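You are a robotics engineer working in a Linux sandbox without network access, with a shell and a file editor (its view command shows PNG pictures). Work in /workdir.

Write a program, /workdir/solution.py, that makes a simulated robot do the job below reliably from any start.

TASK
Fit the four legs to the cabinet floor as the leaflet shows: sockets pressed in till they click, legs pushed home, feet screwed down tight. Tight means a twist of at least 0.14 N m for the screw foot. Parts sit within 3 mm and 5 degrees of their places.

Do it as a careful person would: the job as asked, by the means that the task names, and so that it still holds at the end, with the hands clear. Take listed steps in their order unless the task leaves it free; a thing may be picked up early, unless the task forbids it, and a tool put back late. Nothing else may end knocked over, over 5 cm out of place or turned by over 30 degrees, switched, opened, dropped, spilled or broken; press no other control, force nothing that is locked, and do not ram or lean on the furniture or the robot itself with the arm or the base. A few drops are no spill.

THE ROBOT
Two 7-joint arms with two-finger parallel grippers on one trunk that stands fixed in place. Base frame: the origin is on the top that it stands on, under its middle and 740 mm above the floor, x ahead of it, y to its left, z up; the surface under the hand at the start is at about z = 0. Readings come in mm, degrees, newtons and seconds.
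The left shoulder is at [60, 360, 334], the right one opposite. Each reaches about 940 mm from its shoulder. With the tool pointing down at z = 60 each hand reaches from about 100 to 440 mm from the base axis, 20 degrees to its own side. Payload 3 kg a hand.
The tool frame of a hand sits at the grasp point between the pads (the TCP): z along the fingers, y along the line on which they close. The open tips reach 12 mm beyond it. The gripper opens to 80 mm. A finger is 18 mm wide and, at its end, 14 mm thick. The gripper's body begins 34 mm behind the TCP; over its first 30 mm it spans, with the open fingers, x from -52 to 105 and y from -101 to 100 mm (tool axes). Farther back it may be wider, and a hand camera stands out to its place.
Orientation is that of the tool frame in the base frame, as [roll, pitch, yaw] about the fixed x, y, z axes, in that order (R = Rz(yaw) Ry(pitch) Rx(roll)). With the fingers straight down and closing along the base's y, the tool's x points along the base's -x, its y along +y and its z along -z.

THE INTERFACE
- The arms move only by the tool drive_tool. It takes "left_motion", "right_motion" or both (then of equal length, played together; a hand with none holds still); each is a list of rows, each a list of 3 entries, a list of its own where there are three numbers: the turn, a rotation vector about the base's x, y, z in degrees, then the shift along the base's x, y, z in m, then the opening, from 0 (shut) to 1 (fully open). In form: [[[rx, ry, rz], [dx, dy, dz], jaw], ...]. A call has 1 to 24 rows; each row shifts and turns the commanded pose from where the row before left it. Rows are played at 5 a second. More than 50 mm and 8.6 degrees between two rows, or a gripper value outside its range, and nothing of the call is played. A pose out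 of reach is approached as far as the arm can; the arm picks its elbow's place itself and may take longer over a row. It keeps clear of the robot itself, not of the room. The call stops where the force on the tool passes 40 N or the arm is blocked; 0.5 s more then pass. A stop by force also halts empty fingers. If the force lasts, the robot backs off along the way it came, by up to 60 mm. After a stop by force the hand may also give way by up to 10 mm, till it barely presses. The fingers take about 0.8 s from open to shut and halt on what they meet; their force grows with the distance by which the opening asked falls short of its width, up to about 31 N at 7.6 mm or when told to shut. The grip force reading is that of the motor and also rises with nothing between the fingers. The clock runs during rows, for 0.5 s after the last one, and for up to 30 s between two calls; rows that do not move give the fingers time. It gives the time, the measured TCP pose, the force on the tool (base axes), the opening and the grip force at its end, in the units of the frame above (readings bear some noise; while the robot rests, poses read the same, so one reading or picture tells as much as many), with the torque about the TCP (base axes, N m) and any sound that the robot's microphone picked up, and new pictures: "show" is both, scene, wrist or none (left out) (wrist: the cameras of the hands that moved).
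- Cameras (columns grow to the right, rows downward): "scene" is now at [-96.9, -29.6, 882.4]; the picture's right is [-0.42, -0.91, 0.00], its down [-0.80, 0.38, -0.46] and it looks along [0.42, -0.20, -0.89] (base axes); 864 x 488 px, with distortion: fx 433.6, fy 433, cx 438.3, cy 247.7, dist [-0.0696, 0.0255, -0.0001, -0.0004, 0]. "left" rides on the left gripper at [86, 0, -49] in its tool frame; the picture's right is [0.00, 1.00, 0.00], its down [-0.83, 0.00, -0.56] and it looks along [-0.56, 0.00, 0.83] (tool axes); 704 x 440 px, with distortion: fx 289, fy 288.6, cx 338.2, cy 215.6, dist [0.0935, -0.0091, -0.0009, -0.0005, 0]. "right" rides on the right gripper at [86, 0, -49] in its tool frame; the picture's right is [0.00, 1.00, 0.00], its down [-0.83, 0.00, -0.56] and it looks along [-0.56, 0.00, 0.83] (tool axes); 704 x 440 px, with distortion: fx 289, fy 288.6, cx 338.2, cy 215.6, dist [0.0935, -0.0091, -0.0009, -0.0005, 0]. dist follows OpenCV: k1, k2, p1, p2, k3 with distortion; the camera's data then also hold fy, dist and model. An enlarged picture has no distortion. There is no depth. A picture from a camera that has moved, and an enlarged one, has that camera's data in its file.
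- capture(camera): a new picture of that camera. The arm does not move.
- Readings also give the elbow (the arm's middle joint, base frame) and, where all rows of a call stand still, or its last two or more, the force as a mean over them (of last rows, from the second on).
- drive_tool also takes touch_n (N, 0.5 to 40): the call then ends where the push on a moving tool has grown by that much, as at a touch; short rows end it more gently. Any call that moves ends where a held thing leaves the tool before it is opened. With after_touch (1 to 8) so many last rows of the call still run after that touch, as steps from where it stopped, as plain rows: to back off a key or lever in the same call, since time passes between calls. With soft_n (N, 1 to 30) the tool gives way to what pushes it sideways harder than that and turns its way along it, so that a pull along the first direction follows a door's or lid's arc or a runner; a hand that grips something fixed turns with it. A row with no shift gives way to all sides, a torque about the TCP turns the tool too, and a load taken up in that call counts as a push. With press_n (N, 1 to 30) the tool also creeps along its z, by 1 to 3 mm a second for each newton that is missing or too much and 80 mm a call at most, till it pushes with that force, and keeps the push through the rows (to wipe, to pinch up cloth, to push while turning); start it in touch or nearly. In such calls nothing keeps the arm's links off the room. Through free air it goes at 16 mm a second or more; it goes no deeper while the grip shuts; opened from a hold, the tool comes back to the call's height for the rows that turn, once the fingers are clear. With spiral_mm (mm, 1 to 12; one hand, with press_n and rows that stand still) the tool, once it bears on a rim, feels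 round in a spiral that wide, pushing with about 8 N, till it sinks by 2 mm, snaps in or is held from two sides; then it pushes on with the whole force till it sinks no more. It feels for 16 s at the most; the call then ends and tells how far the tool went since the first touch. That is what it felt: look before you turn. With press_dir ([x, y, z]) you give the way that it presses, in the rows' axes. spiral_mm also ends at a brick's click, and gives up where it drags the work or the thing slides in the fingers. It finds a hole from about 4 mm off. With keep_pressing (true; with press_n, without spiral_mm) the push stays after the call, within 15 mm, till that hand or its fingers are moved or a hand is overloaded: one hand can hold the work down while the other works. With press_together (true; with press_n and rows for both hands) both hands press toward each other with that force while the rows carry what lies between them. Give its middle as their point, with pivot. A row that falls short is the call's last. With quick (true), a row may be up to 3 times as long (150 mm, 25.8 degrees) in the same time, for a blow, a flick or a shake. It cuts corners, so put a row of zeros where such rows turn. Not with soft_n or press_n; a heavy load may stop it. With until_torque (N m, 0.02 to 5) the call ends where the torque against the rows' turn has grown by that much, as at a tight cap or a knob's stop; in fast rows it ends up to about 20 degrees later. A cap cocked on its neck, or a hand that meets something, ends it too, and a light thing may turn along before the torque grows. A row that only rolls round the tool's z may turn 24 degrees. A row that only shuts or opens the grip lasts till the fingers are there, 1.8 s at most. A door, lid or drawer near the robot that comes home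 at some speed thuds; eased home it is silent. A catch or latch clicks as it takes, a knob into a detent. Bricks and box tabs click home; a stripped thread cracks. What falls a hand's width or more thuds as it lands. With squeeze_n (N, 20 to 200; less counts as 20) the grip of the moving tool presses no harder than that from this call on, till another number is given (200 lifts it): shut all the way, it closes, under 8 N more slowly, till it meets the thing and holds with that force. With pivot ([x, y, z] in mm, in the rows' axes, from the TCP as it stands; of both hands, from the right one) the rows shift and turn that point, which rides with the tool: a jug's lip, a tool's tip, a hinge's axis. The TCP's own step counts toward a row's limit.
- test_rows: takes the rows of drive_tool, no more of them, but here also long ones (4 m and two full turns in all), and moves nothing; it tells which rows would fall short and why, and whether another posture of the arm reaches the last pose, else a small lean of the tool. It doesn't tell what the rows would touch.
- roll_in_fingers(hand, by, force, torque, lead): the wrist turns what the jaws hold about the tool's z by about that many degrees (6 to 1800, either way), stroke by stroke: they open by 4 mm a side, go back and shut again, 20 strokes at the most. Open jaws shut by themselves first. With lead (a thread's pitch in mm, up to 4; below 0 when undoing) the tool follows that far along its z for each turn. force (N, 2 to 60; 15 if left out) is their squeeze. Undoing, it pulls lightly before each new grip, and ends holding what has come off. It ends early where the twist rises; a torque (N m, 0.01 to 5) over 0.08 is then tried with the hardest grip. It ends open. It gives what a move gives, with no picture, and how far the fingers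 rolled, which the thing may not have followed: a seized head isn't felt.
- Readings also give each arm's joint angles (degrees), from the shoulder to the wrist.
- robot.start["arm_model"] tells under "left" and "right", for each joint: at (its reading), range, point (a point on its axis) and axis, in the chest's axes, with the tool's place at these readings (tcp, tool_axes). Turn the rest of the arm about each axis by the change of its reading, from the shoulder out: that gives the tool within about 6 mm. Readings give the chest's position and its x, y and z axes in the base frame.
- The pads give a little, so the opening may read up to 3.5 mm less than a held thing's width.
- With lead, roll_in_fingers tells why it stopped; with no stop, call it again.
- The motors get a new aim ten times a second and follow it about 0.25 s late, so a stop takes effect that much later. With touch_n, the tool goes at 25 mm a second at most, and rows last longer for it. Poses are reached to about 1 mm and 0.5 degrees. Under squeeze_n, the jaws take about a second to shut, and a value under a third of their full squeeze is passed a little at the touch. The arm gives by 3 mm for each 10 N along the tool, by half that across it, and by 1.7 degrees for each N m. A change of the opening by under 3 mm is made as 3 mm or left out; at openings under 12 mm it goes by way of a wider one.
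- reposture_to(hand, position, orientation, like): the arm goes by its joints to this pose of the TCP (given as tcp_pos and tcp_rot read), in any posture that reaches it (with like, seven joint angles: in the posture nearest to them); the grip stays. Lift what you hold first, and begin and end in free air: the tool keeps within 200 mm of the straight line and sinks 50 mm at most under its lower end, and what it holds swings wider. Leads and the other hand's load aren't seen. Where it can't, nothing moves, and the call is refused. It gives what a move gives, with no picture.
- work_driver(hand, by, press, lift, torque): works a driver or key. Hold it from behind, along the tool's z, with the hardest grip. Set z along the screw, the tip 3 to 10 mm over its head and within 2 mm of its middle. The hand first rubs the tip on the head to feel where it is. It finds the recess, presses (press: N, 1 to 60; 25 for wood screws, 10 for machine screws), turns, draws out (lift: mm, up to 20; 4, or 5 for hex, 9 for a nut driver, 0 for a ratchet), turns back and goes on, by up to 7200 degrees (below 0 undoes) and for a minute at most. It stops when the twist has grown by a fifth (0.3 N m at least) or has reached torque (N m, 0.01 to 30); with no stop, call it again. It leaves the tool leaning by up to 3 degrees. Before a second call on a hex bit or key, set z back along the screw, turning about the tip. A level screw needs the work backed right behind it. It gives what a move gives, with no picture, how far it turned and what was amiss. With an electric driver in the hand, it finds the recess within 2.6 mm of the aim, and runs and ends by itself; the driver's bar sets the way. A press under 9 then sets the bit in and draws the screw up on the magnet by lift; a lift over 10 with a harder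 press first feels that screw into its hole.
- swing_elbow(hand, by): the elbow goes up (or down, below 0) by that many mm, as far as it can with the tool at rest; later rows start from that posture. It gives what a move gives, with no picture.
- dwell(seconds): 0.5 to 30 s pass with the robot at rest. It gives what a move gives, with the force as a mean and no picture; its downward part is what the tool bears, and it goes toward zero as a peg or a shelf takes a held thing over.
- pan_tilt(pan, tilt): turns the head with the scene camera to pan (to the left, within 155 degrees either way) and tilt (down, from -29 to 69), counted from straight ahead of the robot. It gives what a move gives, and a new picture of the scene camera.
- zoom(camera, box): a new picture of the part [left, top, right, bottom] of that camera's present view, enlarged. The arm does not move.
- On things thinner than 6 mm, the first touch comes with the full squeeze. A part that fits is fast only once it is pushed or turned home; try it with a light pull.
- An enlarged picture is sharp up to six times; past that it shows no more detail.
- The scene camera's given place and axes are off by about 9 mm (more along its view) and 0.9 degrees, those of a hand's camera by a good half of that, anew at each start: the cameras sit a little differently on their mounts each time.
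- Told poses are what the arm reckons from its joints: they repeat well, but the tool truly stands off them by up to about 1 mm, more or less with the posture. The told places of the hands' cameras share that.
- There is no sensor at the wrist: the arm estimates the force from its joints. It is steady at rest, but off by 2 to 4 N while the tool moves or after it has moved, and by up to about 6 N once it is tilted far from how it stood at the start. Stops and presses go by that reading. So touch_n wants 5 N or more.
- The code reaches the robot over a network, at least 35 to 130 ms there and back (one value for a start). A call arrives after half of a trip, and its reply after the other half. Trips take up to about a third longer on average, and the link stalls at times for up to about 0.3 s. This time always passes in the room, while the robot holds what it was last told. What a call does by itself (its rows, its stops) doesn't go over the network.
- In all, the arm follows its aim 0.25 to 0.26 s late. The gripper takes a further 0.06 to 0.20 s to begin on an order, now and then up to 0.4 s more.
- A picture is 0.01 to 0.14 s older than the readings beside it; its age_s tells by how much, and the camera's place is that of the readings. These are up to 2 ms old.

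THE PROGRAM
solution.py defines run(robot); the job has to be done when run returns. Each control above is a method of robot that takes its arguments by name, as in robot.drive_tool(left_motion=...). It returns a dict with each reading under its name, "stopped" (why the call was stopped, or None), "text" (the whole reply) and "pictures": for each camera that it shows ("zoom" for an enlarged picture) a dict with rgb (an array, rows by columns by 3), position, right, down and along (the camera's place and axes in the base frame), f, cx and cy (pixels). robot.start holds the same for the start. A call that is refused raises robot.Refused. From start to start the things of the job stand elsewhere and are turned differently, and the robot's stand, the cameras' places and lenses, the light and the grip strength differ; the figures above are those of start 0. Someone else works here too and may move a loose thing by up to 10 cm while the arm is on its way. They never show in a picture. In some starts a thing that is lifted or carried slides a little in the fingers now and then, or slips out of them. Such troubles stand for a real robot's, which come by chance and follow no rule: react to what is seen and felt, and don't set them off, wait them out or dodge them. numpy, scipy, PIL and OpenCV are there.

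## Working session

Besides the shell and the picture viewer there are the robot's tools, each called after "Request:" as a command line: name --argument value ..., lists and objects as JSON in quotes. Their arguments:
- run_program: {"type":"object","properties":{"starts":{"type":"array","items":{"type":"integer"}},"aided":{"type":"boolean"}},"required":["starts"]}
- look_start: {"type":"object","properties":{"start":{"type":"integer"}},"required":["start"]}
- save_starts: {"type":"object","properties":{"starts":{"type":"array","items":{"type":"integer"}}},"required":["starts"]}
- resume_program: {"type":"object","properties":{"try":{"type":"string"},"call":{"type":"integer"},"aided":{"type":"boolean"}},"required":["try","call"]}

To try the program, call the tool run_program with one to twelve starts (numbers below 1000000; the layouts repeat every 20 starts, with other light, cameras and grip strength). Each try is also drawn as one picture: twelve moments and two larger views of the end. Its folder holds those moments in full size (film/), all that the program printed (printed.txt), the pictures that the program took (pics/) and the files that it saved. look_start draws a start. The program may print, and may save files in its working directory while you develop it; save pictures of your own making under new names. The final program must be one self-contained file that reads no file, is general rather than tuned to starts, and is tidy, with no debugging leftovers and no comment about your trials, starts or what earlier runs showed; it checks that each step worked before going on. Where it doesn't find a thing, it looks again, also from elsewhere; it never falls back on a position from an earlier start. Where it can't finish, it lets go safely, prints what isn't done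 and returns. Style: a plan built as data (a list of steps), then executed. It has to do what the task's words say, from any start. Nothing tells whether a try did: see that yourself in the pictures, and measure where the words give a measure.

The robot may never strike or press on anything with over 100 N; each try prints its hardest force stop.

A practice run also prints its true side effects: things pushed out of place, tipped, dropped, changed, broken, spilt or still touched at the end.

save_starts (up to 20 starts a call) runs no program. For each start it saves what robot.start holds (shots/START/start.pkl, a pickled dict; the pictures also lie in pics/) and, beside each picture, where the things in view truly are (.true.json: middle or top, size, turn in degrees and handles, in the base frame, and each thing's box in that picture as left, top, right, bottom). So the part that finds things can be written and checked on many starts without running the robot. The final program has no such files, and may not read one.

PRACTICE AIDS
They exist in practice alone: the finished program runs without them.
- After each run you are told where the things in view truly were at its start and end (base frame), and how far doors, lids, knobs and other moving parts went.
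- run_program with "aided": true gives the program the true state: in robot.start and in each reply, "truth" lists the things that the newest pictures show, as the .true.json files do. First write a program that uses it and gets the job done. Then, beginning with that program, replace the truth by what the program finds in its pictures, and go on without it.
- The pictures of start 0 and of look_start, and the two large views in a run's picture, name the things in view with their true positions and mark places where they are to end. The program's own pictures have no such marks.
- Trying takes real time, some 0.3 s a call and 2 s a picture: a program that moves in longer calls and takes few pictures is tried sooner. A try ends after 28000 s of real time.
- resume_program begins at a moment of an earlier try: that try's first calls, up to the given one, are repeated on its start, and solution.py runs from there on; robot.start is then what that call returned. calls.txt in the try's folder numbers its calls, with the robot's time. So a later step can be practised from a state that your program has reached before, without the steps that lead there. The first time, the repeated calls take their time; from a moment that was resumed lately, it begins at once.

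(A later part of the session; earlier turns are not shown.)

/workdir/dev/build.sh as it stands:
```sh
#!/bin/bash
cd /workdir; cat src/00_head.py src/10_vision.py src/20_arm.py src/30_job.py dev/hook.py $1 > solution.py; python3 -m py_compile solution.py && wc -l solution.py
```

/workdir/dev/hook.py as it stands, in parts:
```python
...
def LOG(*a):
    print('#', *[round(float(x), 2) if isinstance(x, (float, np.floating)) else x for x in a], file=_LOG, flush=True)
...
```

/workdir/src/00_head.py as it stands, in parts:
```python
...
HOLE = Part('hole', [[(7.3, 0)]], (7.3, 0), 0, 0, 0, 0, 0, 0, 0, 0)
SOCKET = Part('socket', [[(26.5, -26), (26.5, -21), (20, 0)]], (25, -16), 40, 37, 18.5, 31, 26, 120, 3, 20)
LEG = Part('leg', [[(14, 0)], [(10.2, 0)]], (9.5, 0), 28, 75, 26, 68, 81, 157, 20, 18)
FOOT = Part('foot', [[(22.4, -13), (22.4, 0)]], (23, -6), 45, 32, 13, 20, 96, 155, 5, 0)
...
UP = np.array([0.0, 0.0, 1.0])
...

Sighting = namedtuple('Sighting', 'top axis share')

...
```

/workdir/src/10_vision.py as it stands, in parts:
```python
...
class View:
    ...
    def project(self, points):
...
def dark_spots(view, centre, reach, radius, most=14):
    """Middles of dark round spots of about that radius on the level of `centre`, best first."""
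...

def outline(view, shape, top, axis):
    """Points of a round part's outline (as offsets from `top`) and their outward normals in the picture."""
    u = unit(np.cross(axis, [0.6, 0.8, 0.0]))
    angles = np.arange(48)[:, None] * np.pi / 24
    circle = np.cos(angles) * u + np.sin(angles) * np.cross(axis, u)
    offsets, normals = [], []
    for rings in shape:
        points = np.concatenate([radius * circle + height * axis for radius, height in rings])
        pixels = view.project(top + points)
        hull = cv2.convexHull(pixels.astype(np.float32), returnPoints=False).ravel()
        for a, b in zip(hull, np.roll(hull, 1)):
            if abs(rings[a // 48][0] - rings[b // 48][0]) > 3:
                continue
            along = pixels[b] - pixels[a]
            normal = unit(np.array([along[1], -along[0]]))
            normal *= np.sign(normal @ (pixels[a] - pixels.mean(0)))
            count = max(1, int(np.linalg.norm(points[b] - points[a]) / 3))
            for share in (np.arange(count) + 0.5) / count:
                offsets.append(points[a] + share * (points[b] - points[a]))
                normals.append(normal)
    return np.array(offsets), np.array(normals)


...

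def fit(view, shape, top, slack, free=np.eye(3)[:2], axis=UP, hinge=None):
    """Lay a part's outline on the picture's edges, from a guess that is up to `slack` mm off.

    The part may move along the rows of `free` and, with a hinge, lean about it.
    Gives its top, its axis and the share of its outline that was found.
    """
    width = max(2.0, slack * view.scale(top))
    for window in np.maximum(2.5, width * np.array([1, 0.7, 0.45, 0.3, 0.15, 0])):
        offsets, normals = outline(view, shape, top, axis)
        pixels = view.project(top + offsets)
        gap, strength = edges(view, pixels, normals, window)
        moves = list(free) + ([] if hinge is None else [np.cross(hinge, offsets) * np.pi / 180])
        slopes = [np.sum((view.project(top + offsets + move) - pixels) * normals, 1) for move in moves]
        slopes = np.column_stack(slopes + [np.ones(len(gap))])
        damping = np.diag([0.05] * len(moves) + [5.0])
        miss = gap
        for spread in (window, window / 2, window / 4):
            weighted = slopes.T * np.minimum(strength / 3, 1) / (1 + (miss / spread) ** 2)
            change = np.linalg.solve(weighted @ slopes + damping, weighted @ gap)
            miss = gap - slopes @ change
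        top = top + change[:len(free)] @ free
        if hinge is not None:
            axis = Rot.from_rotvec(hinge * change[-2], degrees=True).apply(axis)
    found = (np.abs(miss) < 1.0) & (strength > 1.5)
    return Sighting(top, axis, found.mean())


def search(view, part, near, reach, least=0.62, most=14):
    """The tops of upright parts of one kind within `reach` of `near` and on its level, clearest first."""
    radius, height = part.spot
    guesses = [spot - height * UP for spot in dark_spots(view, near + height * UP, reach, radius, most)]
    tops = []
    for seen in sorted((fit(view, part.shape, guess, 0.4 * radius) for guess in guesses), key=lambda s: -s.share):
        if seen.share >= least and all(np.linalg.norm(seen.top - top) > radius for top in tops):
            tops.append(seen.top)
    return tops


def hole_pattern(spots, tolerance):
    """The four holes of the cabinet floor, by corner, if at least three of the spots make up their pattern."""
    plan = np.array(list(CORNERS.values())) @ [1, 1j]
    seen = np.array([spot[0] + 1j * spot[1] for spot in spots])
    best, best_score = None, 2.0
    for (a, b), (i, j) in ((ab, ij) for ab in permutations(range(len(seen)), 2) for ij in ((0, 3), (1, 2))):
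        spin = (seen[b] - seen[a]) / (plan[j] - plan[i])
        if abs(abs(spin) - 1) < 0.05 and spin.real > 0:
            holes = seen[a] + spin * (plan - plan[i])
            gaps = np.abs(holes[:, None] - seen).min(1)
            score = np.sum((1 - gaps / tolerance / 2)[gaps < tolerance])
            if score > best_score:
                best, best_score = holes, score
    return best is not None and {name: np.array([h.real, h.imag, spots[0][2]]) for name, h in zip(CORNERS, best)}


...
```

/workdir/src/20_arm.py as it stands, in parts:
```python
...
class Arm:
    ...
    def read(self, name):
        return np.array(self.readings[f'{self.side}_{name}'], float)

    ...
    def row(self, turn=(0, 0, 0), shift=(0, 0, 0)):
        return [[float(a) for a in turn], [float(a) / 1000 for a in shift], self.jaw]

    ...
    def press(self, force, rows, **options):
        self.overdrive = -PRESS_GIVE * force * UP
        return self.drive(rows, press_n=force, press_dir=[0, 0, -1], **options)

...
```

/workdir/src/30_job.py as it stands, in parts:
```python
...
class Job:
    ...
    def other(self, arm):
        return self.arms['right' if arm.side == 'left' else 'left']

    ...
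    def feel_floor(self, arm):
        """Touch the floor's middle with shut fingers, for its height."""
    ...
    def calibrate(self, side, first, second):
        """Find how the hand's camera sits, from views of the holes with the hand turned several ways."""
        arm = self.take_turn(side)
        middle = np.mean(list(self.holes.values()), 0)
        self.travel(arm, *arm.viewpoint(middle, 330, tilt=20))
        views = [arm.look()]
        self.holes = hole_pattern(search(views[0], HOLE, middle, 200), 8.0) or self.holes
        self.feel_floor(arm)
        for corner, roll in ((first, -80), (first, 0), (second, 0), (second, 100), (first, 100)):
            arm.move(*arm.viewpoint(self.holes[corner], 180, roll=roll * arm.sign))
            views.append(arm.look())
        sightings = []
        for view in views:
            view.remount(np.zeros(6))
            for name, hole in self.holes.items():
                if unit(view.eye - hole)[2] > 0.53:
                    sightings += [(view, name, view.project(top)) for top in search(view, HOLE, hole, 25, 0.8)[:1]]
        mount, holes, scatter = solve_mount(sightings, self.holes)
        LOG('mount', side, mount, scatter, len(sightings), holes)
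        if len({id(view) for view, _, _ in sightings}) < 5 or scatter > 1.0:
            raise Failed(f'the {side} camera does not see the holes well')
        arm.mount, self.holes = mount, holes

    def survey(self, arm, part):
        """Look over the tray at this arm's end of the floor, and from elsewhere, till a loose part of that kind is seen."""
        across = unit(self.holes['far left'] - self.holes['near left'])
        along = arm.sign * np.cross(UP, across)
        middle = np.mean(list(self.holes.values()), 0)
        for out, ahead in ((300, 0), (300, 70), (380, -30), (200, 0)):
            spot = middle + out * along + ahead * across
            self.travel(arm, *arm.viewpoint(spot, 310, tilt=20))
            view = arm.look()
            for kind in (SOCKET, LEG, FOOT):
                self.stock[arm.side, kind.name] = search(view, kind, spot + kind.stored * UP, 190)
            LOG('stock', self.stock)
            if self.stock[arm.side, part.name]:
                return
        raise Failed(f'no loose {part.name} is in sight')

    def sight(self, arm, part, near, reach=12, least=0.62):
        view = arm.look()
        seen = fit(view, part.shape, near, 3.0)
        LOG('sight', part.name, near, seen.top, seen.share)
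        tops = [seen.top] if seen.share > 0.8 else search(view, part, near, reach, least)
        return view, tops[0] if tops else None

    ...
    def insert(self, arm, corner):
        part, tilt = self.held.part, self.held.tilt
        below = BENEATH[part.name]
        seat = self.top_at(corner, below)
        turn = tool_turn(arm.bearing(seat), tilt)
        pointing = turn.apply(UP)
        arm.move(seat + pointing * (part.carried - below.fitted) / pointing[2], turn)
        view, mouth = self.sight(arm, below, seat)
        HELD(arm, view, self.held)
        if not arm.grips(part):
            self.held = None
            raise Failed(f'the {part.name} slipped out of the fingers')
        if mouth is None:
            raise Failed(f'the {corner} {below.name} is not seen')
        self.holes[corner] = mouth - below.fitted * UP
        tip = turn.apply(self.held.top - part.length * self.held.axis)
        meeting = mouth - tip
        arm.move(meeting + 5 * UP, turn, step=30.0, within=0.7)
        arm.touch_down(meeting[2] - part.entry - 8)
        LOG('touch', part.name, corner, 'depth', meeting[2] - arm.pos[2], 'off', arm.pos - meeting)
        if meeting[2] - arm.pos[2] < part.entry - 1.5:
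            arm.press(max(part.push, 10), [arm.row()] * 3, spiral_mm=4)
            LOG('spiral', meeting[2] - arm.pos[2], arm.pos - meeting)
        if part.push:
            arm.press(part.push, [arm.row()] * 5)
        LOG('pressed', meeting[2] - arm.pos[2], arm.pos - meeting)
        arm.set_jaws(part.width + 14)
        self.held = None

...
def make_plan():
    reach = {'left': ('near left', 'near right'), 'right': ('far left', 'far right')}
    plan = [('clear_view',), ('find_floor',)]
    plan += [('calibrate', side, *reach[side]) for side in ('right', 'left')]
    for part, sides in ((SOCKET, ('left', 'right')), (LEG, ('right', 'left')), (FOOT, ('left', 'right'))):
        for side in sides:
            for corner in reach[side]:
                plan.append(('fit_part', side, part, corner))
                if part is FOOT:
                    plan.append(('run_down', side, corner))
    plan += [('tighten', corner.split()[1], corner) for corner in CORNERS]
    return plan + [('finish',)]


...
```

```bash
cd /workdir && sed -i 's/ex = \[l for l in r.get(.text., ..).split(.\\n.) if not l.startswith((/&"stops so far", /' dev/hook.py && grep -n "ex = " dev/hook.py; sed -n '/STEP fit_part/,$p' runs/015_start1/log.txt | grep -v '# held' | cut -c1-230 | grep -E '^#|capture|press_n|touch_n'
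```

```text
21:            ex = [l for l in r.get('text', '').split('\n') if not l.startswith(("stops so far", 'left_', 'right_', 't:', 'chest', 'head pan', 'left joints allow', 'right joints allow', 'taken'))]
# STEP fit_part left socket near left
38 capture left foot [371.0, 124.0, 35.0] y-90.0 t0; foot [371.0, 29.0, 35.0] y-90.0 t0;
# stock {('left', 'socket'): [array([265.8, 123.8,  62.2]), array([266.1,  29.1,  62.2]), array([372.6, 124.1,  62.2]), array([369.5,  30.4,  62.2])], ('left', 'leg'): [array([476.3,  29.4,  99.2]), array([476. , 124.6,  99.2])], 
41 capture left socket [266.0, 124.0, 44.0] y-90.0 t0;
# sight socket [265.8 123.8  62.2] [266.  124.6  62.2] 0.92
46 capture left socket [301.0, -95.0, 140.0] y-104.0 t0;
# sight hole [301.4 -95.9  31.2] [301.3 -95.8  31.2] 1.0
# HELD socket expected centre [301.4 -95.  140.5]
50 drive L 6 {'touch_n': 6} t 71.6 [301.5, -95.8, 57.4] [-179.5, 0.0, 117.7] F [0.3, -0.8, -0.9] Tz -0.01 w 38.6 q [ 28  29  30 132 -32  26  22] stopped in row 5 (left hand): the force on the tool changed by as much as was asked; 
# touch socket near left depth 3.9 off [-0.2  0.6 -3.9]
51 drive L 5 {'press_n': 20} t 73.1 [301.8, -96.1, 54.2] [-179.4, 0.0, 117.7] F [-3.6, 2.4, 18.7] Tz 0.03 w 38.6 q [ 28  29  30 131 -32  26  22]
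# pressed 7.1 [ 0.1  0.3 -7.1]
55 capture left socket [301.0, -96.0, 43.0] y-104.0 t1;
# height socket near left [0.2 0.6 4.6] 0.9
# STEP fit_part left socket near right
59 capture left socket [266.0, 29.0, 44.0] y-90.0 t0;
# sight socket [266.1  29.1  62.2] [266.3  29.3  62.2] 0.98
64 capture left socket [302.0, -355.0, 140.0] y-104.0 t0;
# sight hole [ 301.9 -356.1   31.2] [ 301.5 -356.2   31.2] 1.0
# HELD socket expected centre [ 302.6 -355.8  139.6]
68 drive L 6 {'touch_n': 6} t 93.0 [301.3, -356.3, 57.4] [180.0, 0.4, 108.5] F [0.6, -1.0, 2.2] Tz -0.08 w 39.6 q [ 57  60  21  69 -23  54  10] stopped in row 6 (left hand): the force on the tool changed by as much as was asked; t
# touch socket near right depth 3.5 off [-0.3  0.1 -3.5]
69 drive L 5 {'press_n': 20} t 94.5 [301.5, -356.5, 53.3] [-179.9, 0.5, 108.5] F [-2.7, 4.7, 18.5] Tz 0.0 w 39.6 q [ 57  61  21  69 -23  54  10]
# pressed 7.6 [-0.1 -0.1 -7.6]
73 capture left socket [301.0, -356.0, 42.0] y-104.0 t0;
# height socket near right [0.  1.2 4.8] 0.9
# STEP fit_part right socket far left
77 capture right foot [371.0, -481.0, 35.0] y-90.0 t0; foot [371.0, -576.0, 35.0] y-90.0 t0;
# stock {('left', 'socket'): [array([369.5,  30.4,  62.2]), array([372.6, 124.1,  62.2])], ('left', 'leg'): [array([476.3,  29.4,  99.2]), array([476. , 124.6,  99.2])], ('left', 'foot'): [array([371. , 124.3,  51.2]), array([371.
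80 capture right socket [266.0, -481.0, 44.0] y-90.0 t0; foot [371.0, -481.0, 35.0] y-90.0 t0; socket [266.0, -576.0, 44.0] y-90.0 t0;
# sight socket [ 266.9 -481.9   62.2] [ 267.  -481.6   62.2] 1.0
86 capture right socket [476.0, -72.0, 136.0] y-25.0 t0;
# sight hole [441.4 -95.8  31.2] [442.2 -95.8  31.2] 1.0
# HELD socket expected centre [477.1 -71.  136.8]
88 drive R 6 {'touch_n': 6} t 119.5 [442.2, -95.7, 60.9] [-179.9, -20.0, -145.2] F [-3.2, -2.2, 1.5] Tz 0.1 w 39.4 q [ -4  31  38 128 -25  51  17] stopped in row 5 (right hand): the force on the tool changed by as much as was aske
# touch socket far left depth 2.7 off [ 0.2  0.3 -2.7]
89 drive R 5 {'press_n': 20} t 121.0 [442.6, -95.6, 56.3] [-179.8, -20.2, -145.2] F [-7.0, -5.3, 17.8] Tz 0.11 w 39.4 q [ -4  31  37 127 -25  51  18]
# pressed 7.3 [ 0.6  0.4 -7.3]
93 capture right socket [442.0, -96.0, 42.0] y-25.0 t1;
# height socket far left [-0.2 -0.8  4.9] 0.98
# STEP fit_part right socket far right
97 capture right socket [301.0, -356.0, 43.0] y-104.0 t0;
# sight socket [ 302.  -356.9   62.2] [ 301.9 -356.6   62.2] 0.98
103 capture right socket [481.0, -356.0, 136.0] y-104.0 t1;
# sight hole [ 442.1 -355.9   31.2] [ 441.6 -356.9   31.2] 1.0
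# HELD socket expected centre [ 481.6 -356.2  137.4]
105 drive R 6 {'touch_n': 6} t 139.0 [441.8, -356.5, 60.2] [-180.0, -18.2, -179.5] F [-0.2, -1.2, -3.9] Tz 0.07 w 38.3 q [-15  15  15 146  -7  38   5] stopped in row 5 (right hand): the force on the tool changed by as much as was 
# touch socket far right depth 3.5 off [-0.1  0.4 -3.5]
106 drive R 5 {'press_n': 20} t 140.6 [441.8, -356.5, 54.1] [-179.9, -18.2, -179.5] F [-7.2, -2.2, 17.8] Tz 0.04 w 38.3 q [-15  16  14 146  -7  37   5] heard: snap
# pressed 9.6 [-0.1  0.4 -9.6]
110 capture right socket [441.0, -357.0, 39.0] y-104.0 t1;
# height socket far right [-0.4 -0.3  1.7] 0.98
# STEP fit_part right leg far left
114 capture right leg [476.0, -481.0, 62.0] y-90.0 t0;
# sight leg [ 477.6 -481.6   99.2] [ 477.6 -481.5   99.2] 0.99
119 capture right socket [442.0, -96.0, 42.0] y-25.0 t1; leg [441.0, -97.0, 165.0] y-39.0 t1;
# sight socket [442.2 -95.8  57.2] [443.6 -95.5  57.2] 0.98
# HELD leg expected centre [442.4 -96.  165.3]
121 drive R 12 {'touch_n': 6} t 158.6 [443.9, -95.4, 101.8] [179.9, -0.2, -145.2] F [-2.4, -1.5, -0.7] Tz 0.03 w 27.0 q [  7  14  26 144 -14  25  10] stopped in row 10 (right hand): the force on the tool changed by as much as was 
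# touch leg far left depth 16.0 off [  0.2   0.1 -16. ]
122 drive R 3 {'press_n': 18, 'spiral_mm': 4} t 175.5 [444.1, -93.9, 98.8] [-179.8, -0.3, -146.4] F [-0.3, -6.0, 7.3] Tz 0.19 w 27.2 q [  8  14  25 143 -14  25  12] the right tool went since the first touch: [0.2, 1.6, -2.7]
# spiral 19.0 [  0.4   1.6 -19. ]
123 drive R 5 {'press_n': 18} t 177.1 [444.9, -92.4, 96.2] [-179.5, -0.1, -145.5] F [1.4, -5.4, 10.2] Tz 0.11 w 27.2 q [  9  15  24 143 -16  24  12]
# pressed 21.6 [  1.2   3.1 -21.6]
127 capture right socket [442.0, -96.0, 40.0] y-20.0 t3; leg [443.0, -94.0, 76.0] y-36.0 t3;
# height leg far left [0.6 2.3 2.6] 0.9
# STEP fit_part right leg far right
130 capture right leg [476.0, -576.0, 62.0] y-90.0 t0;
# sight leg [ 477.6 -577.    99.2] [ 477.6 -576.8   99.2] 0.93
135 capture right socket [441.0, -357.0, 39.0] y-104.0 t1; leg [438.0, -357.0, 165.0] y-62.0 t0;
# sight socket [ 441.6 -356.9   57.2] [ 441.8 -357.3   57.2] 0.96
# HELD leg expected centre [ 439.8 -356.5  165.1]
137 drive R 11 {'touch_n': 6} t 195.2 [443.2, -357.4, 99.0] [179.7, 0.2, -179.6] F [-1.2, -1.3, -0.5] Tz 0.09 w 27.5 q [-12   3  12 159  -1  18   0] stopped in row 10 (right hand): the force on the tool changed by as much as was a
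# touch leg far right depth 19.4 off [  0.5  -0.1 -19.4]
138 drive R 5 {'press_n': 18} t 196.7 [444.0, -357.3, 98.5] [179.6, 0.1, -179.5] F [-6.9, 1.2, 18.6] Tz 0.1 w 27.5 q [-12   3  12 159  -1  18   0]
# pressed 19.9 [  1.3  -0.  -19.9]
142 capture right leg [441.0, -357.0, 75.0] y-61.0 t0; socket [441.0, -357.0, 39.0] y-104.0 t0;
# height leg far right [-0.7 -0.1  1.8] 0.95
# STEP fit_part left leg near left
146 capture left leg [476.0, 124.0, 62.0] y-90.0 t0;
# sight leg [476.  124.6  99.2] [476.  124.   99.2] 0.97
151 capture left leg [301.0, -96.0, 164.0] y-122.0 t0; socket [302.0, -96.0, 43.0] y-104.0 t1;
# sight socket [301.3 -95.8  57.2] [303.2 -97.4  57.2] 0.96
# HELD leg expected centre [300.8 -96.1 164.1]
153 drive L 11 {'touch_n': 6} t 216.7 [303.6, -97.5, 103.1] [180.0, -0.4, 117.7] F [-0.7, 0.1, 2.7] Tz 0.06 w 27.6 q [ 47  19  14 133  -9  29   6] stopped in row 9 (left hand): the force on the tool changed by as much as was asked
# touch leg near left depth 15.1 off [  0.3   0.1 -15.1]
154 drive L 3 {'press_n': 18, 'spiral_mm': 4} t 233.8 [302.5, -97.7, 99.6] [179.9, 0.2, 117.4] F [2.7, -2.7, 9.4] Tz -0.04 w 27.5 q [ 47  19  14 134 -10  28   7] the left tool went since the first touch: [-0.9, -0.1, -3.3]
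# spiral 18.6 [ -0.8  -0.1 -18.6]
155 drive L 5 {'press_n': 18} t 235.3 [302.8, -97.7, 99.4] [-180.0, 0.2, 117.4] F [0.5, -2.2, 16.3] Tz -0.04 w 27.5 q [ 46  19  15 134 -10  28   7]
# pressed 18.8 [ -0.5  -0.1 -18.8]
159 capture left socket [303.0, -96.0, 42.0] y-99.0 t1; leg [303.0, -97.0, 78.0] y-116.0 t1;
# height leg near left [ 0.2 -0.   4.7] 0.95
# STEP fit_part left leg near right
162 capture left leg [476.0, 29.0, 62.0] y-90.0 t0;
# sight leg [476.3  29.4  99.2] [476.5  29.1  99.2] 0.97
167 capture left leg [301.0, -355.0, 164.0] y-123.0 t0;
# sight socket [ 301.5 -356.2   57.2] [ 301.8 -355.5   57.2] 0.0
# HELD leg expected centre [ 301.2 -355.5  164.1]
```

```bash
cd /workdir && sed -n '/STEP fit_part/,$p' runs/015_start4/log.txt | grep -v '# held' | cut -c1-230 | grep -E '^#|capture|press_n|touch_n'; grep -E "touch_n|press_n|height" runs/015_start2/log.txt | cut -c1-420; ls runs/015_start1 runs/015_start1/pics
```

```text
# STEP fit_part left socket near left
38 capture left foot [371.0, 124.0, 35.0] y-90.0 t0; foot [371.0, 29.0, 35.0] y-90.0 t0;
# stock {('left', 'socket'): [array([266.5, 123.9,  62.3]), array([266.6,  29.1,  62.3]), array([373. , 123.9,  62.3])], ('left', 'leg'): [array([476.7,  29. ,  99.3]), array([476.7, 124.2,  99.3])], ('left', 'foot'): [array([371.
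41 capture left socket [266.0, 124.0, 44.0] y-90.0 t0;
# sight socket [266.5 123.9  62.3] [266.3 124.3  62.3] 1.0
46 capture left socket [302.0, -94.0, 139.0] y-103.0 t0;
# sight hole [301.8 -95.8  31.3] [301.7 -95.7  31.3] 1.0
# HELD socket expected centre [302.2 -94.9 139.3]
50 drive L 6 {'touch_n': 6} t 71.8 [301.6, -96.7, 60.4] [-179.8, -0.1, 117.7] F [-1.3, -0.1, 2.8] Tz 0.04 w 38.6 q [ 27  29  31 132 -33  27  23] stopped in row 5 (left hand): the force on the tool changed by as much as was asked; 
# touch socket near left depth 1.5 off [-0.5 -0.3 -1.5]
51 drive L 5 {'press_n': 20} t 73.4 [301.6, -97.0, 54.8] [-179.8, 0.0, 117.7] F [-3.5, 3.7, 17.8] Tz 0.15 w 38.6 q [ 28  30  31 131 -34  27  23]
# pressed 7.1 [-0.5 -0.6 -7.1]
55 capture left socket [301.0, -96.0, 43.0] y-104.0 t0;
# height socket near left [-0.2  0.4  4.4] 0.86
# STEP fit_part left socket near right
59 capture left socket [266.0, 29.0, 44.0] y-90.0 t0;
# sight socket [266.6  29.1  62.3] [266.5  29.2  62.3] 0.98
64 capture left socket [302.0, -356.0, 139.0] y-104.0 t0;
# sight hole [ 301.8 -355.8   31.3] [ 301.8 -355.9   31.3] 1.0
# HELD socket expected centre [ 302.8 -356.1  138.7]
66 drive L 6 {'touch_n': 6} t 91.4 [301.6, -355.9, 59.0] [-179.9, 0.1, 109.0] F [0.0, 1.1, 0.9] Tz 0.28 w 39.5 q [ 57  60  21  69 -23  55  10] stopped in row 6 (left hand): the force on the tool changed by as much as was asked; th
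# touch socket near right depth 2.6 off [-0.1 -0.4 -2.6]
67 drive L 5 {'press_n': 20} t 92.9 [301.7, -356.9, 54.0] [-179.8, 0.2, 109.0] F [-3.8, 8.0, 18.3] Tz 0.13 w 39.5 q [ 57  61  21  68 -23  54  10]
# pressed 7.6 [ 0.  -1.4 -7.6]
71 capture left socket [301.0, -356.0, 42.0] y-103.0 t2;
# height socket near right [ 0.2 -0.1  4. ] 0.96
# STEP fit_part right socket far left
75 capture right foot [371.0, -481.0, 35.0] y-90.0 t0; foot [371.0, -576.0, 35.0] y-90.0 t0;
# stock {('left', 'socket'): [array([373. , 123.9,  62.3])], ('left', 'leg'): [array([476.7,  29. ,  99.3]), array([476.7, 124.2,  99.3])], ('left', 'foot'): [array([371.4, 124.1,  51.3]), array([371.4,  29.3,  51.3])], ('right', 
78 capture right socket [266.0, -481.0, 44.0] y-90.0 t0; foot [371.0, -481.0, 35.0] y-90.0 t0;
# sight socket [ 266.8 -480.9   62.3] [ 266.2 -480.8   62.3] 1.0
84 capture right socket [477.0, -72.0, 138.0] y-25.0 t0;
# sight hole [441.8 -95.7  31.3] [441.3 -96.1  31.3] 1.0
# HELD socket expected centre [477.6 -71.6 137.6]
88 drive R 6 {'touch_n': 6} t 119.3 [441.3, -95.7, 58.9] [-179.7, -19.7, -145.5] F [-0.7, -0.4, -5.4] Tz 0.06 w 39.3 q [ -4  30  37 128 -25  50  18] stopped in row 6 (right hand): the force on the tool changed by as much as was as
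# touch socket far left depth 4.6 off [-0.2  0.3 -4.6]
89 drive R 5 {'press_n': 20} t 120.9 [442.0, -95.1, 52.6] [-179.6, -19.6, -145.5] F [-4.0, -1.1, 12.8] Tz 0.28 w 39.3 q [ -3  31  37 128 -26  50  18] heard: snap
# pressed 10.9 [  0.5   0.9 -10.9]
93 capture right socket [441.0, -95.0, 39.0] y-25.0 t1;
# height socket far left [ 0.1 -0.1  0.7] 0.98
# STEP fit_part right socket far right
97 capture right socket [301.0, -356.0, 42.0] y-103.0 t2;
# sight socket [ 301.9 -357.4   62.3] [ 301.2 -356.5   62.3] 1.0
103 capture right socket [480.0, -355.0, 135.0] y-103.0 t1;
# sight hole [ 441.8 -355.9   31.3] [ 439.5 -356.9   31.3] 1.0
# HELD socket expected centre [ 480.5 -355.6  136.2]
106 drive R 6 {'touch_n': 6} t 139.5 [440.2, -357.1, 59.7] [-179.8, -17.7, -179.2] F [-2.2, -0.9, -4.2] Tz 0.12 w 38.2 q [-15  15  14 147  -7  37   5] stopped in row 6 (right hand): the force on the tool changed by as much as was 
# touch socket far right depth 4.6 off [-0.2 -0.2 -4.6]
107 drive R 5 {'press_n': 20} t 141.1 [440.5, -356.9, 54.7] [-179.6, -17.8, -179.3] F [-8.8, 1.0, 18.0] Tz 0.22 w 38.2 q [-15  16  14 147  -8  36   6] heard: snap
# pressed 9.6 [ 0.1 -0.  -9.6]
111 capture right socket [440.0, -357.0, 39.0] y-104.0 t1;
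# height socket far right [-0.1 -0.1  0.9] 1.0
# STEP fit_part right leg far left
115 capture right leg [476.0, -481.0, 62.0] y-90.0 t0;
# sight leg [ 476.7 -481.    99.3] [ 476.3 -480.9   99.3] 0.91
120 capture right leg [441.0, -97.0, 164.0] y-39.0 t1; socket [441.0, -96.0, 39.0] y-25.0 t1;
# sight socket [441.3 -96.1  57.3] [441.1 -96.9  57.3] 1.0
# HELD leg expected centre [441.3 -97.1 164. ]
122 drive R 12 {'touch_n': 6} t 159.3 [441.1, -96.3, 98.9] [180.0, 0.1, -145.5] F [-3.9, 1.2, -0.8] Tz 0.22 w 26.9 q [  7  14  26 144 -15  24  11] stopped in row 11 (right hand): the force on the tool changed by as much as was ask
# touch leg far left depth 19.7 off [ -0.5   0.3 -19.7]
123 drive R 5 {'press_n': 18} t 160.8 [442.3, -95.7, 98.5] [180.0, 0.2, -145.5] F [-6.8, -2.0, 16.8] Tz 0.24 w 26.9 q [  7  14  26 144 -15  24  11]
# pressed 20.1 [  0.7   0.9 -20.1]
127 capture right leg [441.0, -96.0, 75.0] y-39.0 t1; socket [441.0, -96.0, 39.0] y-25.0 t1;
# height leg far left [-0.1 -0.   1.2] 0.94
# STEP fit_part right leg far right
130 capture right leg [476.0, -576.0, 62.0] y-90.0 t0;
# sight leg [ 476.5 -576.1   99.3] [ 476.1 -576.    99.3] 0.98
135 capture right leg [439.0, -357.0, 164.0] y-62.0 t0; socket [440.0, -357.0, 39.0] y-104.0 t1;
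# sight socket [ 439.5 -356.9   57.3] [ 439.6 -357.1   57.3] 1.0
# HELD leg expected centre [ 438.8 -357.   164.6]
137 drive R 11 {'touch_n': 6} t 177.8 [440.4, -356.9, 99.1] [-179.9, 0.0, -179.3] F [-1.8, 0.8, -0.7] Tz 0.16 w 27.5 q [-10   2  10 160  -2  18   1] stopped in row 10 (right hand): the force on the tool changed by as much as was a
# touch leg far right depth 19.4 off [  0.1   0.2 -19.4]
138 drive R 5 {'press_n': 18} t 179.3 [441.4, -356.5, 98.5] [-179.9, -0.1, -179.4] F [-8.3, 1.1, 17.3] Tz 0.06 w 27.5 q [-10   3  10 159  -2  18   1]
# pressed 20.0 [  1.1   0.6 -20. ]
142 capture right socket [440.0, -357.0, 39.0] y-104.0 t0; leg [440.0, -356.0, 75.0] y-62.0 t0;
# height leg far right [-0.1  0.   0.7] 0.95
# STEP fit_part left leg near left
146 capture left leg [476.0, 124.0, 62.0] y-90.0 t0;
# sight leg [476.7 124.2  99.3] [476.5 124.4  99.3] 0.95
151 capture left socket [301.0, -96.0, 43.0] y-104.0 t0; leg [300.0, -94.0, 165.0] y-123.0 t0;
# sight socket [301.7 -95.7  57.3] [302.3 -97.2  57.3] 0.92
# HELD leg expected centre [300.4 -94.9 164.9]
153 drive L 11 {'touch_n': 6} t 199.5 [302.9, -98.3, 102.4] [-180.0, 0.0, 117.9] F [-1.7, -0.7, 1.1] Tz 0.14 w 27.5 q [ 47  19  14 134 -10  29   7] stopped in row 9 (left hand): the force on the tool changed by as much as was aske
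# touch leg near left depth 15.2 off [  0.2  -0.3 -15.2]
154 drive L 3 {'press_n': 18, 'spiral_mm': 4} t 216.7 [302.5, -95.1, 98.1] [-179.3, -0.2, 117.3] F [-6.4, -0.4, 7.8] Tz 0.09 w 27.5 q [ 46  19  15 134  -9  28   5] the left tool went since the first touch: [-0.4, 3.3, -4.2]
# spiral 19.5 [ -0.2   2.9 -19.5]
155 drive L 5 {'press_n': 18} t 218.2 [303.0, -96.0, 96.5] [-179.5, -0.1, 117.4] F [-6.2, -0.8, 17.7] Tz 0.05 w 27.5 q [ 46  19  15 134 -10  28   6] heard: snap
# pressed 21.1 [  0.3   2.  -21.1]
159 capture left leg [302.0, -95.0, 75.0] y-121.0 t1; socket [301.0, -96.0, 39.0] y-103.0 t1;
# height leg near left [0.3 3.5 2.2] 0.95
# STEP fit_part left leg near right
162 capture left leg [476.0, 29.0, 62.0] y-90.0 t0;
# sight leg [476.7  29.   99.3] [476.9  29.4  99.3] 0.95
167 capture left leg [301.0, -355.0, 165.0] y-123.0 t0;
# sight socket [ 301.8 -355.9   57.3] [ 301.  -355.8   57.3] 0.0
# HELD leg expected centre [ 301.5 -356.3  164.6]
9 drive R 9 {'touch_n': 6} t 14.5 [324.9, -221.7, 43.6] [-179.9, -2.0, -152.4] F [-0.2, 1.8, 0.2] Tz -0.02 w 0.0 q [ 27   8   0 170  -2   3   2] stops so far: 1, the hardest at 40 N stopped in row 6 (right hand): the force on the tool passed its limit at 40 N (the readings are from after the stop); the commanded pose is now the me
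25 drive L 9 {'touch_n': 6} t 41.6 [313.0, -226.3, 42.7] [-179.9, 0.1, 113.5] F [0.0, 0.2, 1.4] Tz -0.05 w 0.0 q [ 68  40  -1 106   2  34  -1] stops so far: 1, the hardest at 40 N stopped in row 7 (left hand): the force on the tool changed by as much as was asked; the commanded pose now lies on the row's line, as far along as th
49 drive L 6 {'touch_n': 6} t 75.8 [250.1, -95.2, 59.2] [-179.9, -7.8, 112.7] F [-0.6, -0.7, -0.1] Tz -0.14 w 39.4 q [ 39  26  26 132 -21  34  15] stops so far: 1, the hardest at 40 N stopped in row 6 (left hand): the force on the tool changed by as much as was asked; the commanded pose now lies on the row's line, as far along as th
50 drive L 5 {'press_n': 20} t 77.5 [250.2, -95.4, 52.4] [-180.0, -7.9, 112.7] F [-1.7, 3.7, 12.7] Tz -0.01 w 39.4 q [ 40  27  26 131 -22  34  15] stops so far: 1, the hardest at 40 N
# height socket near left [-0.2 -0.3  1.4] 0.96
runs/015_start1:
calls.txt
film
film.png
held.pkl
log.txt
pics
printed.txt
solution.py

runs/015_start1/pics:
000_left.json
000_left.png
000_right.json
000_right.png
000_scene.json
000_scene.png
006_scene.json
006_scene.png
008_right.json
008_right.png
013_right.json
013_right.png
016_right.json
016_right.png
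018_right.json
018_right.png
021_right.json
021_right.png
023_right.json
023_right.png
028_left.json
028_left.png
033_left.json
033_left.png
036_left.json
036_left.png
038_left.json
038_left.png
041_left.json
041_left.png
043_left.json
043_left.png
047_left.json
047_left.png
050_left.json
050_left.png
056_left.json
056_left.png
067_left.json
067_left.png
072_left.json
072_left.png
078_left.json
078_left.png
089_left.json
089_left.png
094_right.json
094_right.png
097_right.json
097_right.png
105_right.json
105_right.png
113_right.json
113_right.png
118_right.json
118_right.png
125_right.json
125_right.png
133_right.json
133_right.png
137_right.json
137_right.png
143_right.json
143_right.png
152_right.json
152_right.png
156_right.json
156_right.png
161_right.json
161_right.png
169_right.json
169_right.png
174_left.json
174_left.png
179_left.json
179_left.png
189_left.json
189_left.png
192_left.json
192_left.png
198_left.json
198_left.png
```

```bash
cd /workdir && cat dev/vt.py dev/mont.py; cat runs/015_start1/pics/050_left.json; head -c 1500 runs/015_start1/calls.txt; python3 dev/mont.py /tmp/m.png 3 600 runs/015_start1/pics/{050_left,056_left,067_left,072_left,094_right,137_right,143_right,152_right,179_left}.png
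```

```text
import sys, glob, json, numpy as np, cv2
from PIL import Image
ns={}
exec(open('/workdir/src/00_head.py').read()+open('/workdir/src/10_vision.py').read(),ns)
globals().update(ns)
def load(path):
    p=json.load(open(path.replace('.png','.json'))); p['rgb']=np.array(Image.open(path).convert('RGB'))
    for k in ('position','right','down','along','dist'):
        if k in p: p[k]=np.array(p[k],float)
    return p
def draw(im,view,s,k=1,col=(0,255,0)):
    for q in s.pixels: cv2.circle(im,tuple(np.round((q+0.5)*k*16-8).astype(int)),16,col,-1,cv2.LINE_AA,4)
import sys
from PIL import Image, ImageDraw
def mont(paths,out,cols=2,w=704):
    ims=[Image.open(p).convert('RGB') for p in paths]
    ims=[i.resize((w,int(i.height*w/i.width))) for i in ims]
    h=max(i.height for i in ims); rows=(len(ims)+cols-1)//cols
    W=Image.new('RGB',(w*cols,h*rows))
    for k,i in enumerate(ims):
        ImageDraw.Draw(i).text((4,4),paths[k].split('/')[-1],fill=(255,0,0))
        W.paste(i,((k%cols)*w,(k//cols)*h))
    W.save(out)
if __name__=='__main__':
    mont(sys.argv[4:],sys.argv[1],int(sys.argv[2]),int(sys.argv[3]))
{"position": [207.2, 192.0, 194.4], "right": [0.7554, 0.6553, -0.0021], "down": [0.5425, -0.6235, 0.563], "along": [0.3676, -0.4265, -0.8264], "f": 289.0, "cx": 338.2, "cy": 215.6, "fy": 288.6, "dist": [0.0935, -0.0091, -0.0009, -0.0005, 0], "model": "radial", "age_s": 0.031}1 1.4 s drive_tool
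2 3.5 s reposture_to
3 5.1 s drive_tool
4 7.5 s reposture_to
5 7.6 s capture
6 10.4 s reposture_to
7 10.4 s capture
8 12.3 s drive_tool
9 14.1 s drive_tool
10 16.7 s drive_tool
11 16.7 s capture
12 19.5 s drive_tool
13 19.5 s capture
14 21.5 s drive_tool
15 21.5 s capture
16 24.7 s drive_tool
17 24.7 s capture
18 26.8 s drive_tool
19 26.9 s capture
20 28.4 s drive_tool
21 32.4 s reposture_to
22 35.5 s reposture_to
23 35.5 s capture
24 37.4 s drive_tool
25 39.3 s drive_tool
26 42.1 s drive_tool
27 42.1 s capture
28 44.9 s drive_tool
29 44.9 s capture
30 46.9 s drive_tool
31 46.9 s capture
32 50.1 s drive_tool
33 50.1 s capture
34 52.2 s drive_tool
35 52.2 s capture
36 53.7 s drive_tool
37 56.8 s reposture_to
38 56.9 s capture
39 59.3 s reposture_to
40 60.4 s drive_tool
41 60.5 s capture
42 62.2 s drive_tool
43 63.4 s drive_tool
44 64.9 s drive_tool
45 66.6 s drive_tool
46 66.7 s capture
47 68.0 s drive_tool
48 69.0 s drive_tool
49 69.9 s drive_tool
50 71.6 s drive_tool
51 73.1 s drive_tool
52 74.5 s drive_tool
53 75.6 s drive_tool
54 76.8 s drive_tool
55 76.8 s capture
56 78.0 s drive_tool
57 79.4 s reposture_to
58 80.6 s drive_tool
59 80.6 s capture
60 82.4 s drive_tool
61 84.0 s drive_tool
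62 85.4 s drive_tool
63 87.9 s drive_tool
64 88.0 s capture
65 89.3 s drive_tool
66 90.3 s drive_tool
67 91.2 s drive_tool
68 93.0 s drive_tool
69 94.5 s drive_tool
70 95.9 s drive_tool
71 97.0 s drive_tool
72 98.2 s drive_tool
73 98.2 s capture
74 99.4 s drive_tool
75 1
```

View /tmp/m.png

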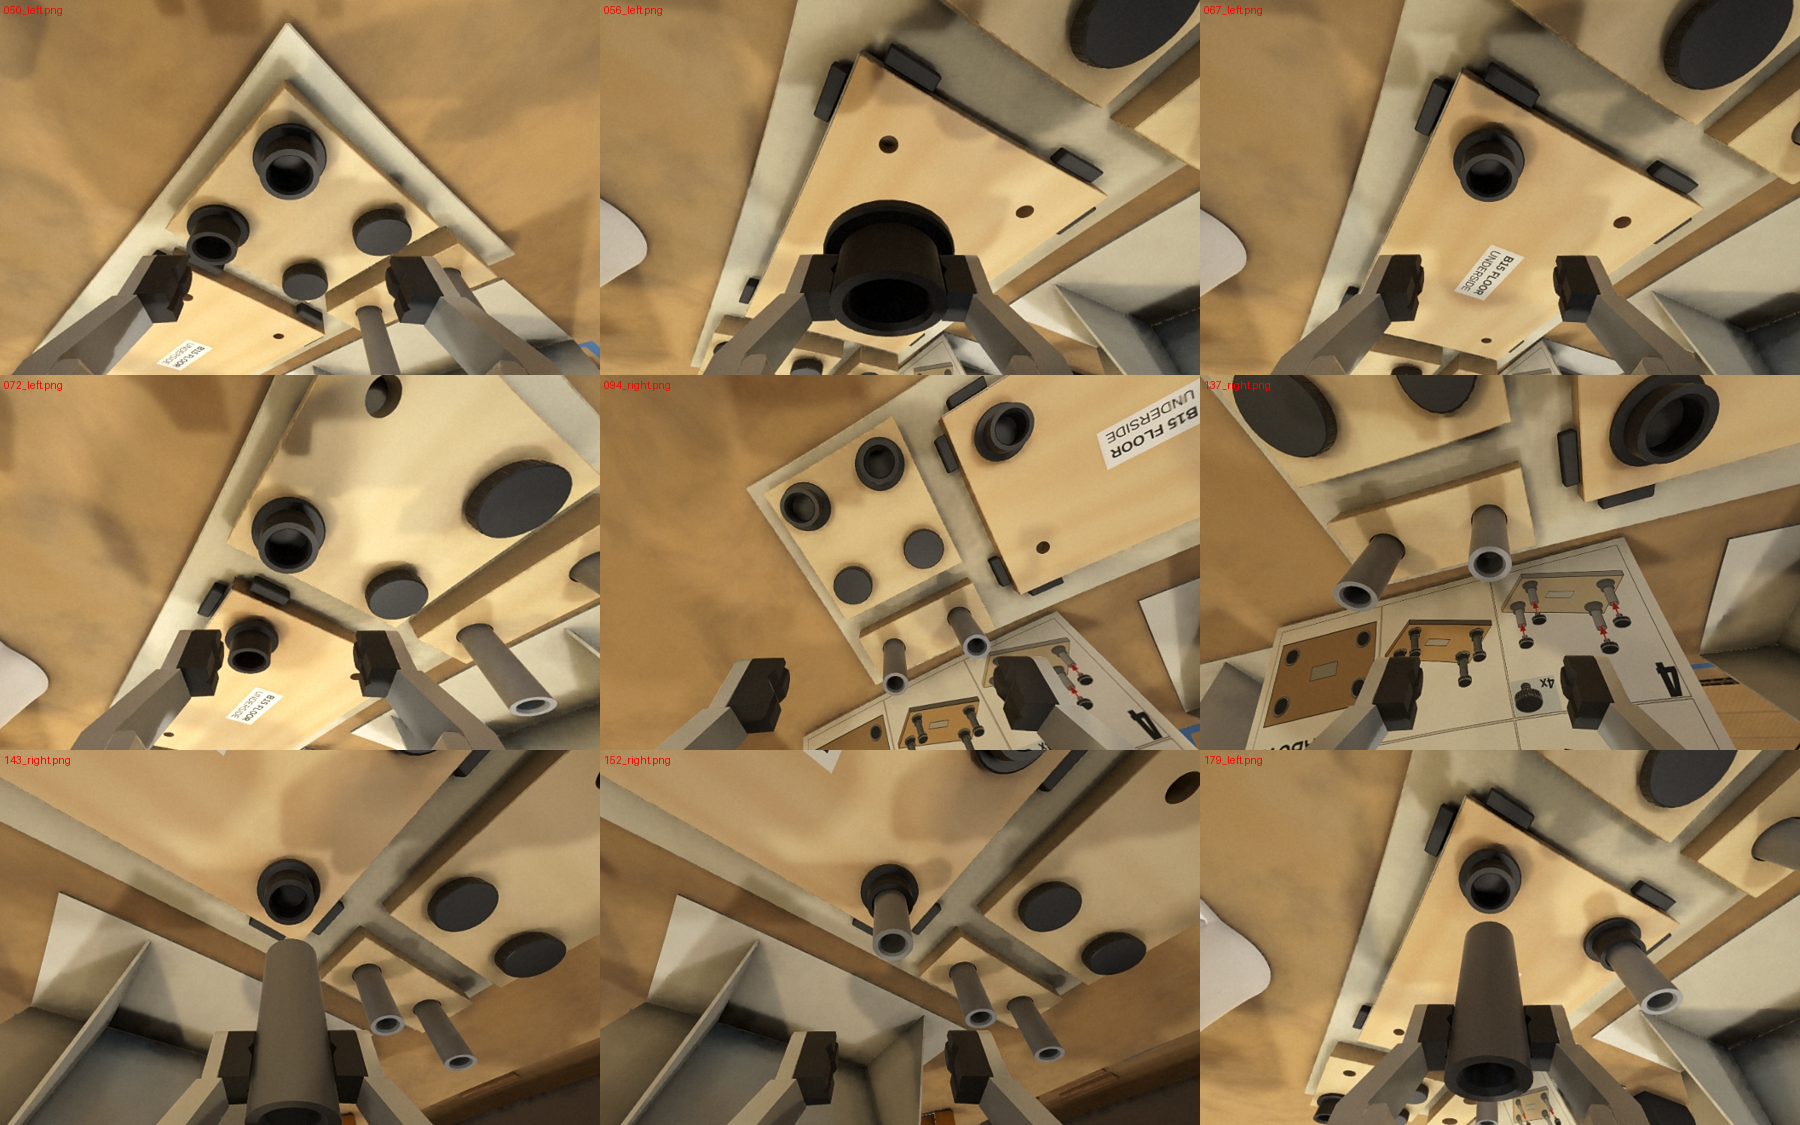

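```bash
cd /workdir && python3 - <<'E'
p='src/10_vision.py'; s=open(p).read()
old=s[s.index("def search("):s.index("def hole_pattern")]
new='''def distinct(sightings, gap):
    """The sightings, clearest first, without those that lie within `gap` of a clearer one."""
    kept = []
    for seen in sorted(sightings, key=lambda s: -s.share):
        if all(np.linalg.norm((seen.top - other.top)[:2]) > gap for other in kept):
            kept.append(seen)
    return kept


def search(view, part, near, reach, least=0.62, most=14):
    """Upright parts of one kind with their tops within `reach` of `near` and on its level, clearest first."""
    radius, height = part.spot
    guesses = [spot - height * UP for spot in dark_spots(view, near + height * UP, reach, radius, most)]
    sightings = [fit(view, part, guess, 0.4 * radius) for guess in guesses]
    return distinct([seen for seen in sightings if seen.share >= least], radius)


'''
s=s.replace(old,new)
s=s.replace("def fit(view, shape, top,","def fit(view, part, top,").replace("outline(view, shape, top, axis)\n        pixels","outline(view, part.shape, top, axis)\n        pixels").replace("return Sighting(top, axis, found.mean())","return Sighting(part, top, axis, found.mean())")
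s=s.replace("seen = np.array([spot[0] + 1j * spot[1] for spot in spots])","seen = np.array([spot.top[:2] @ [1, 1j] for spot in spots])").replace("spots[0][2]","spots[0].top[2]")
open(p,'w').write(s)
p='src/00_head.py'; s=open(p).read()
s=s.replace("'Sighting', 'top axis share'","'Sighting', 'part top axis share'")
s=s.replace("120, 3, 20)","120, 3, 30)").replace("157, 20, 18)","157, 20, 25)")
open(p,'w').write(s)
p='src/30_job.py'; s=open(p).read()
s=s.replace("part.shape,","part,")
s=s.replace("view.project(top)) for top in search(view, HOLE, hole, 25, 0.8)[:1]]","view.project(seen.top)) for seen in search(view, HOLE, hole, 25, 0.8)[:1]]")
s=s.replace("""            for kind in (SOCKET, LEG, FOOT):
                self.stock[arm.side, kind.name] = search(view, kind, spot + kind.stored * UP, 190)
            LOG('stock', self.stock)
""","""            kinds = (SOCKET, LEG, FOOT)
            loose = distinct([seen for kind in kinds for seen in search(view, kind, spot + kind.stored * UP, 190)
                              if (seen.top - middle) @ along > 200], 35)
            for kind in kinds:
                self.stock[arm.side, kind.name] = [seen.top for seen in loose if seen.part is kind]
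            LOG('stock', [(s.part.name, s.top, round(s.share, 2)) for s in loose])
""")
s=s.replace("""tops = [seen.top] if seen.share > 0.8 else search(view, part, near, reach, least)
        return view, tops[0] if tops else None""","""sightings = [seen] if seen.share > 0.8 else search(view, part, near, reach, least)
        return view, sightings[0].top if sightings else None""")
s=s.replace("""        self.feel_floor(arm)
        for corner""","""        if side == 'left':
            self.feel_floor(arm)
        for corner""")
s=s.replace("for side in ('right', 'left')]\n    for part, sides in ((SOCKET, ('left', 'right')), (LEG, ('right', 'left')), (FOOT, ('left', 'right'))):","for side in ('left', 'right')]\n    for part, sides in ((SOCKET, ('right', 'left')), (LEG, ('left', 'right')), (FOOT, ('right', 'left'))):")
s=s.replace("""        if part.push:
            arm.press(part.push, [arm.row()] * 5)
""","""        if part.push:
            arm.press(part.push, [arm.row()] * 8)
""")
open(p,'w').write(s)
E
dev/build.sh
```

```text
693 solution.py
```

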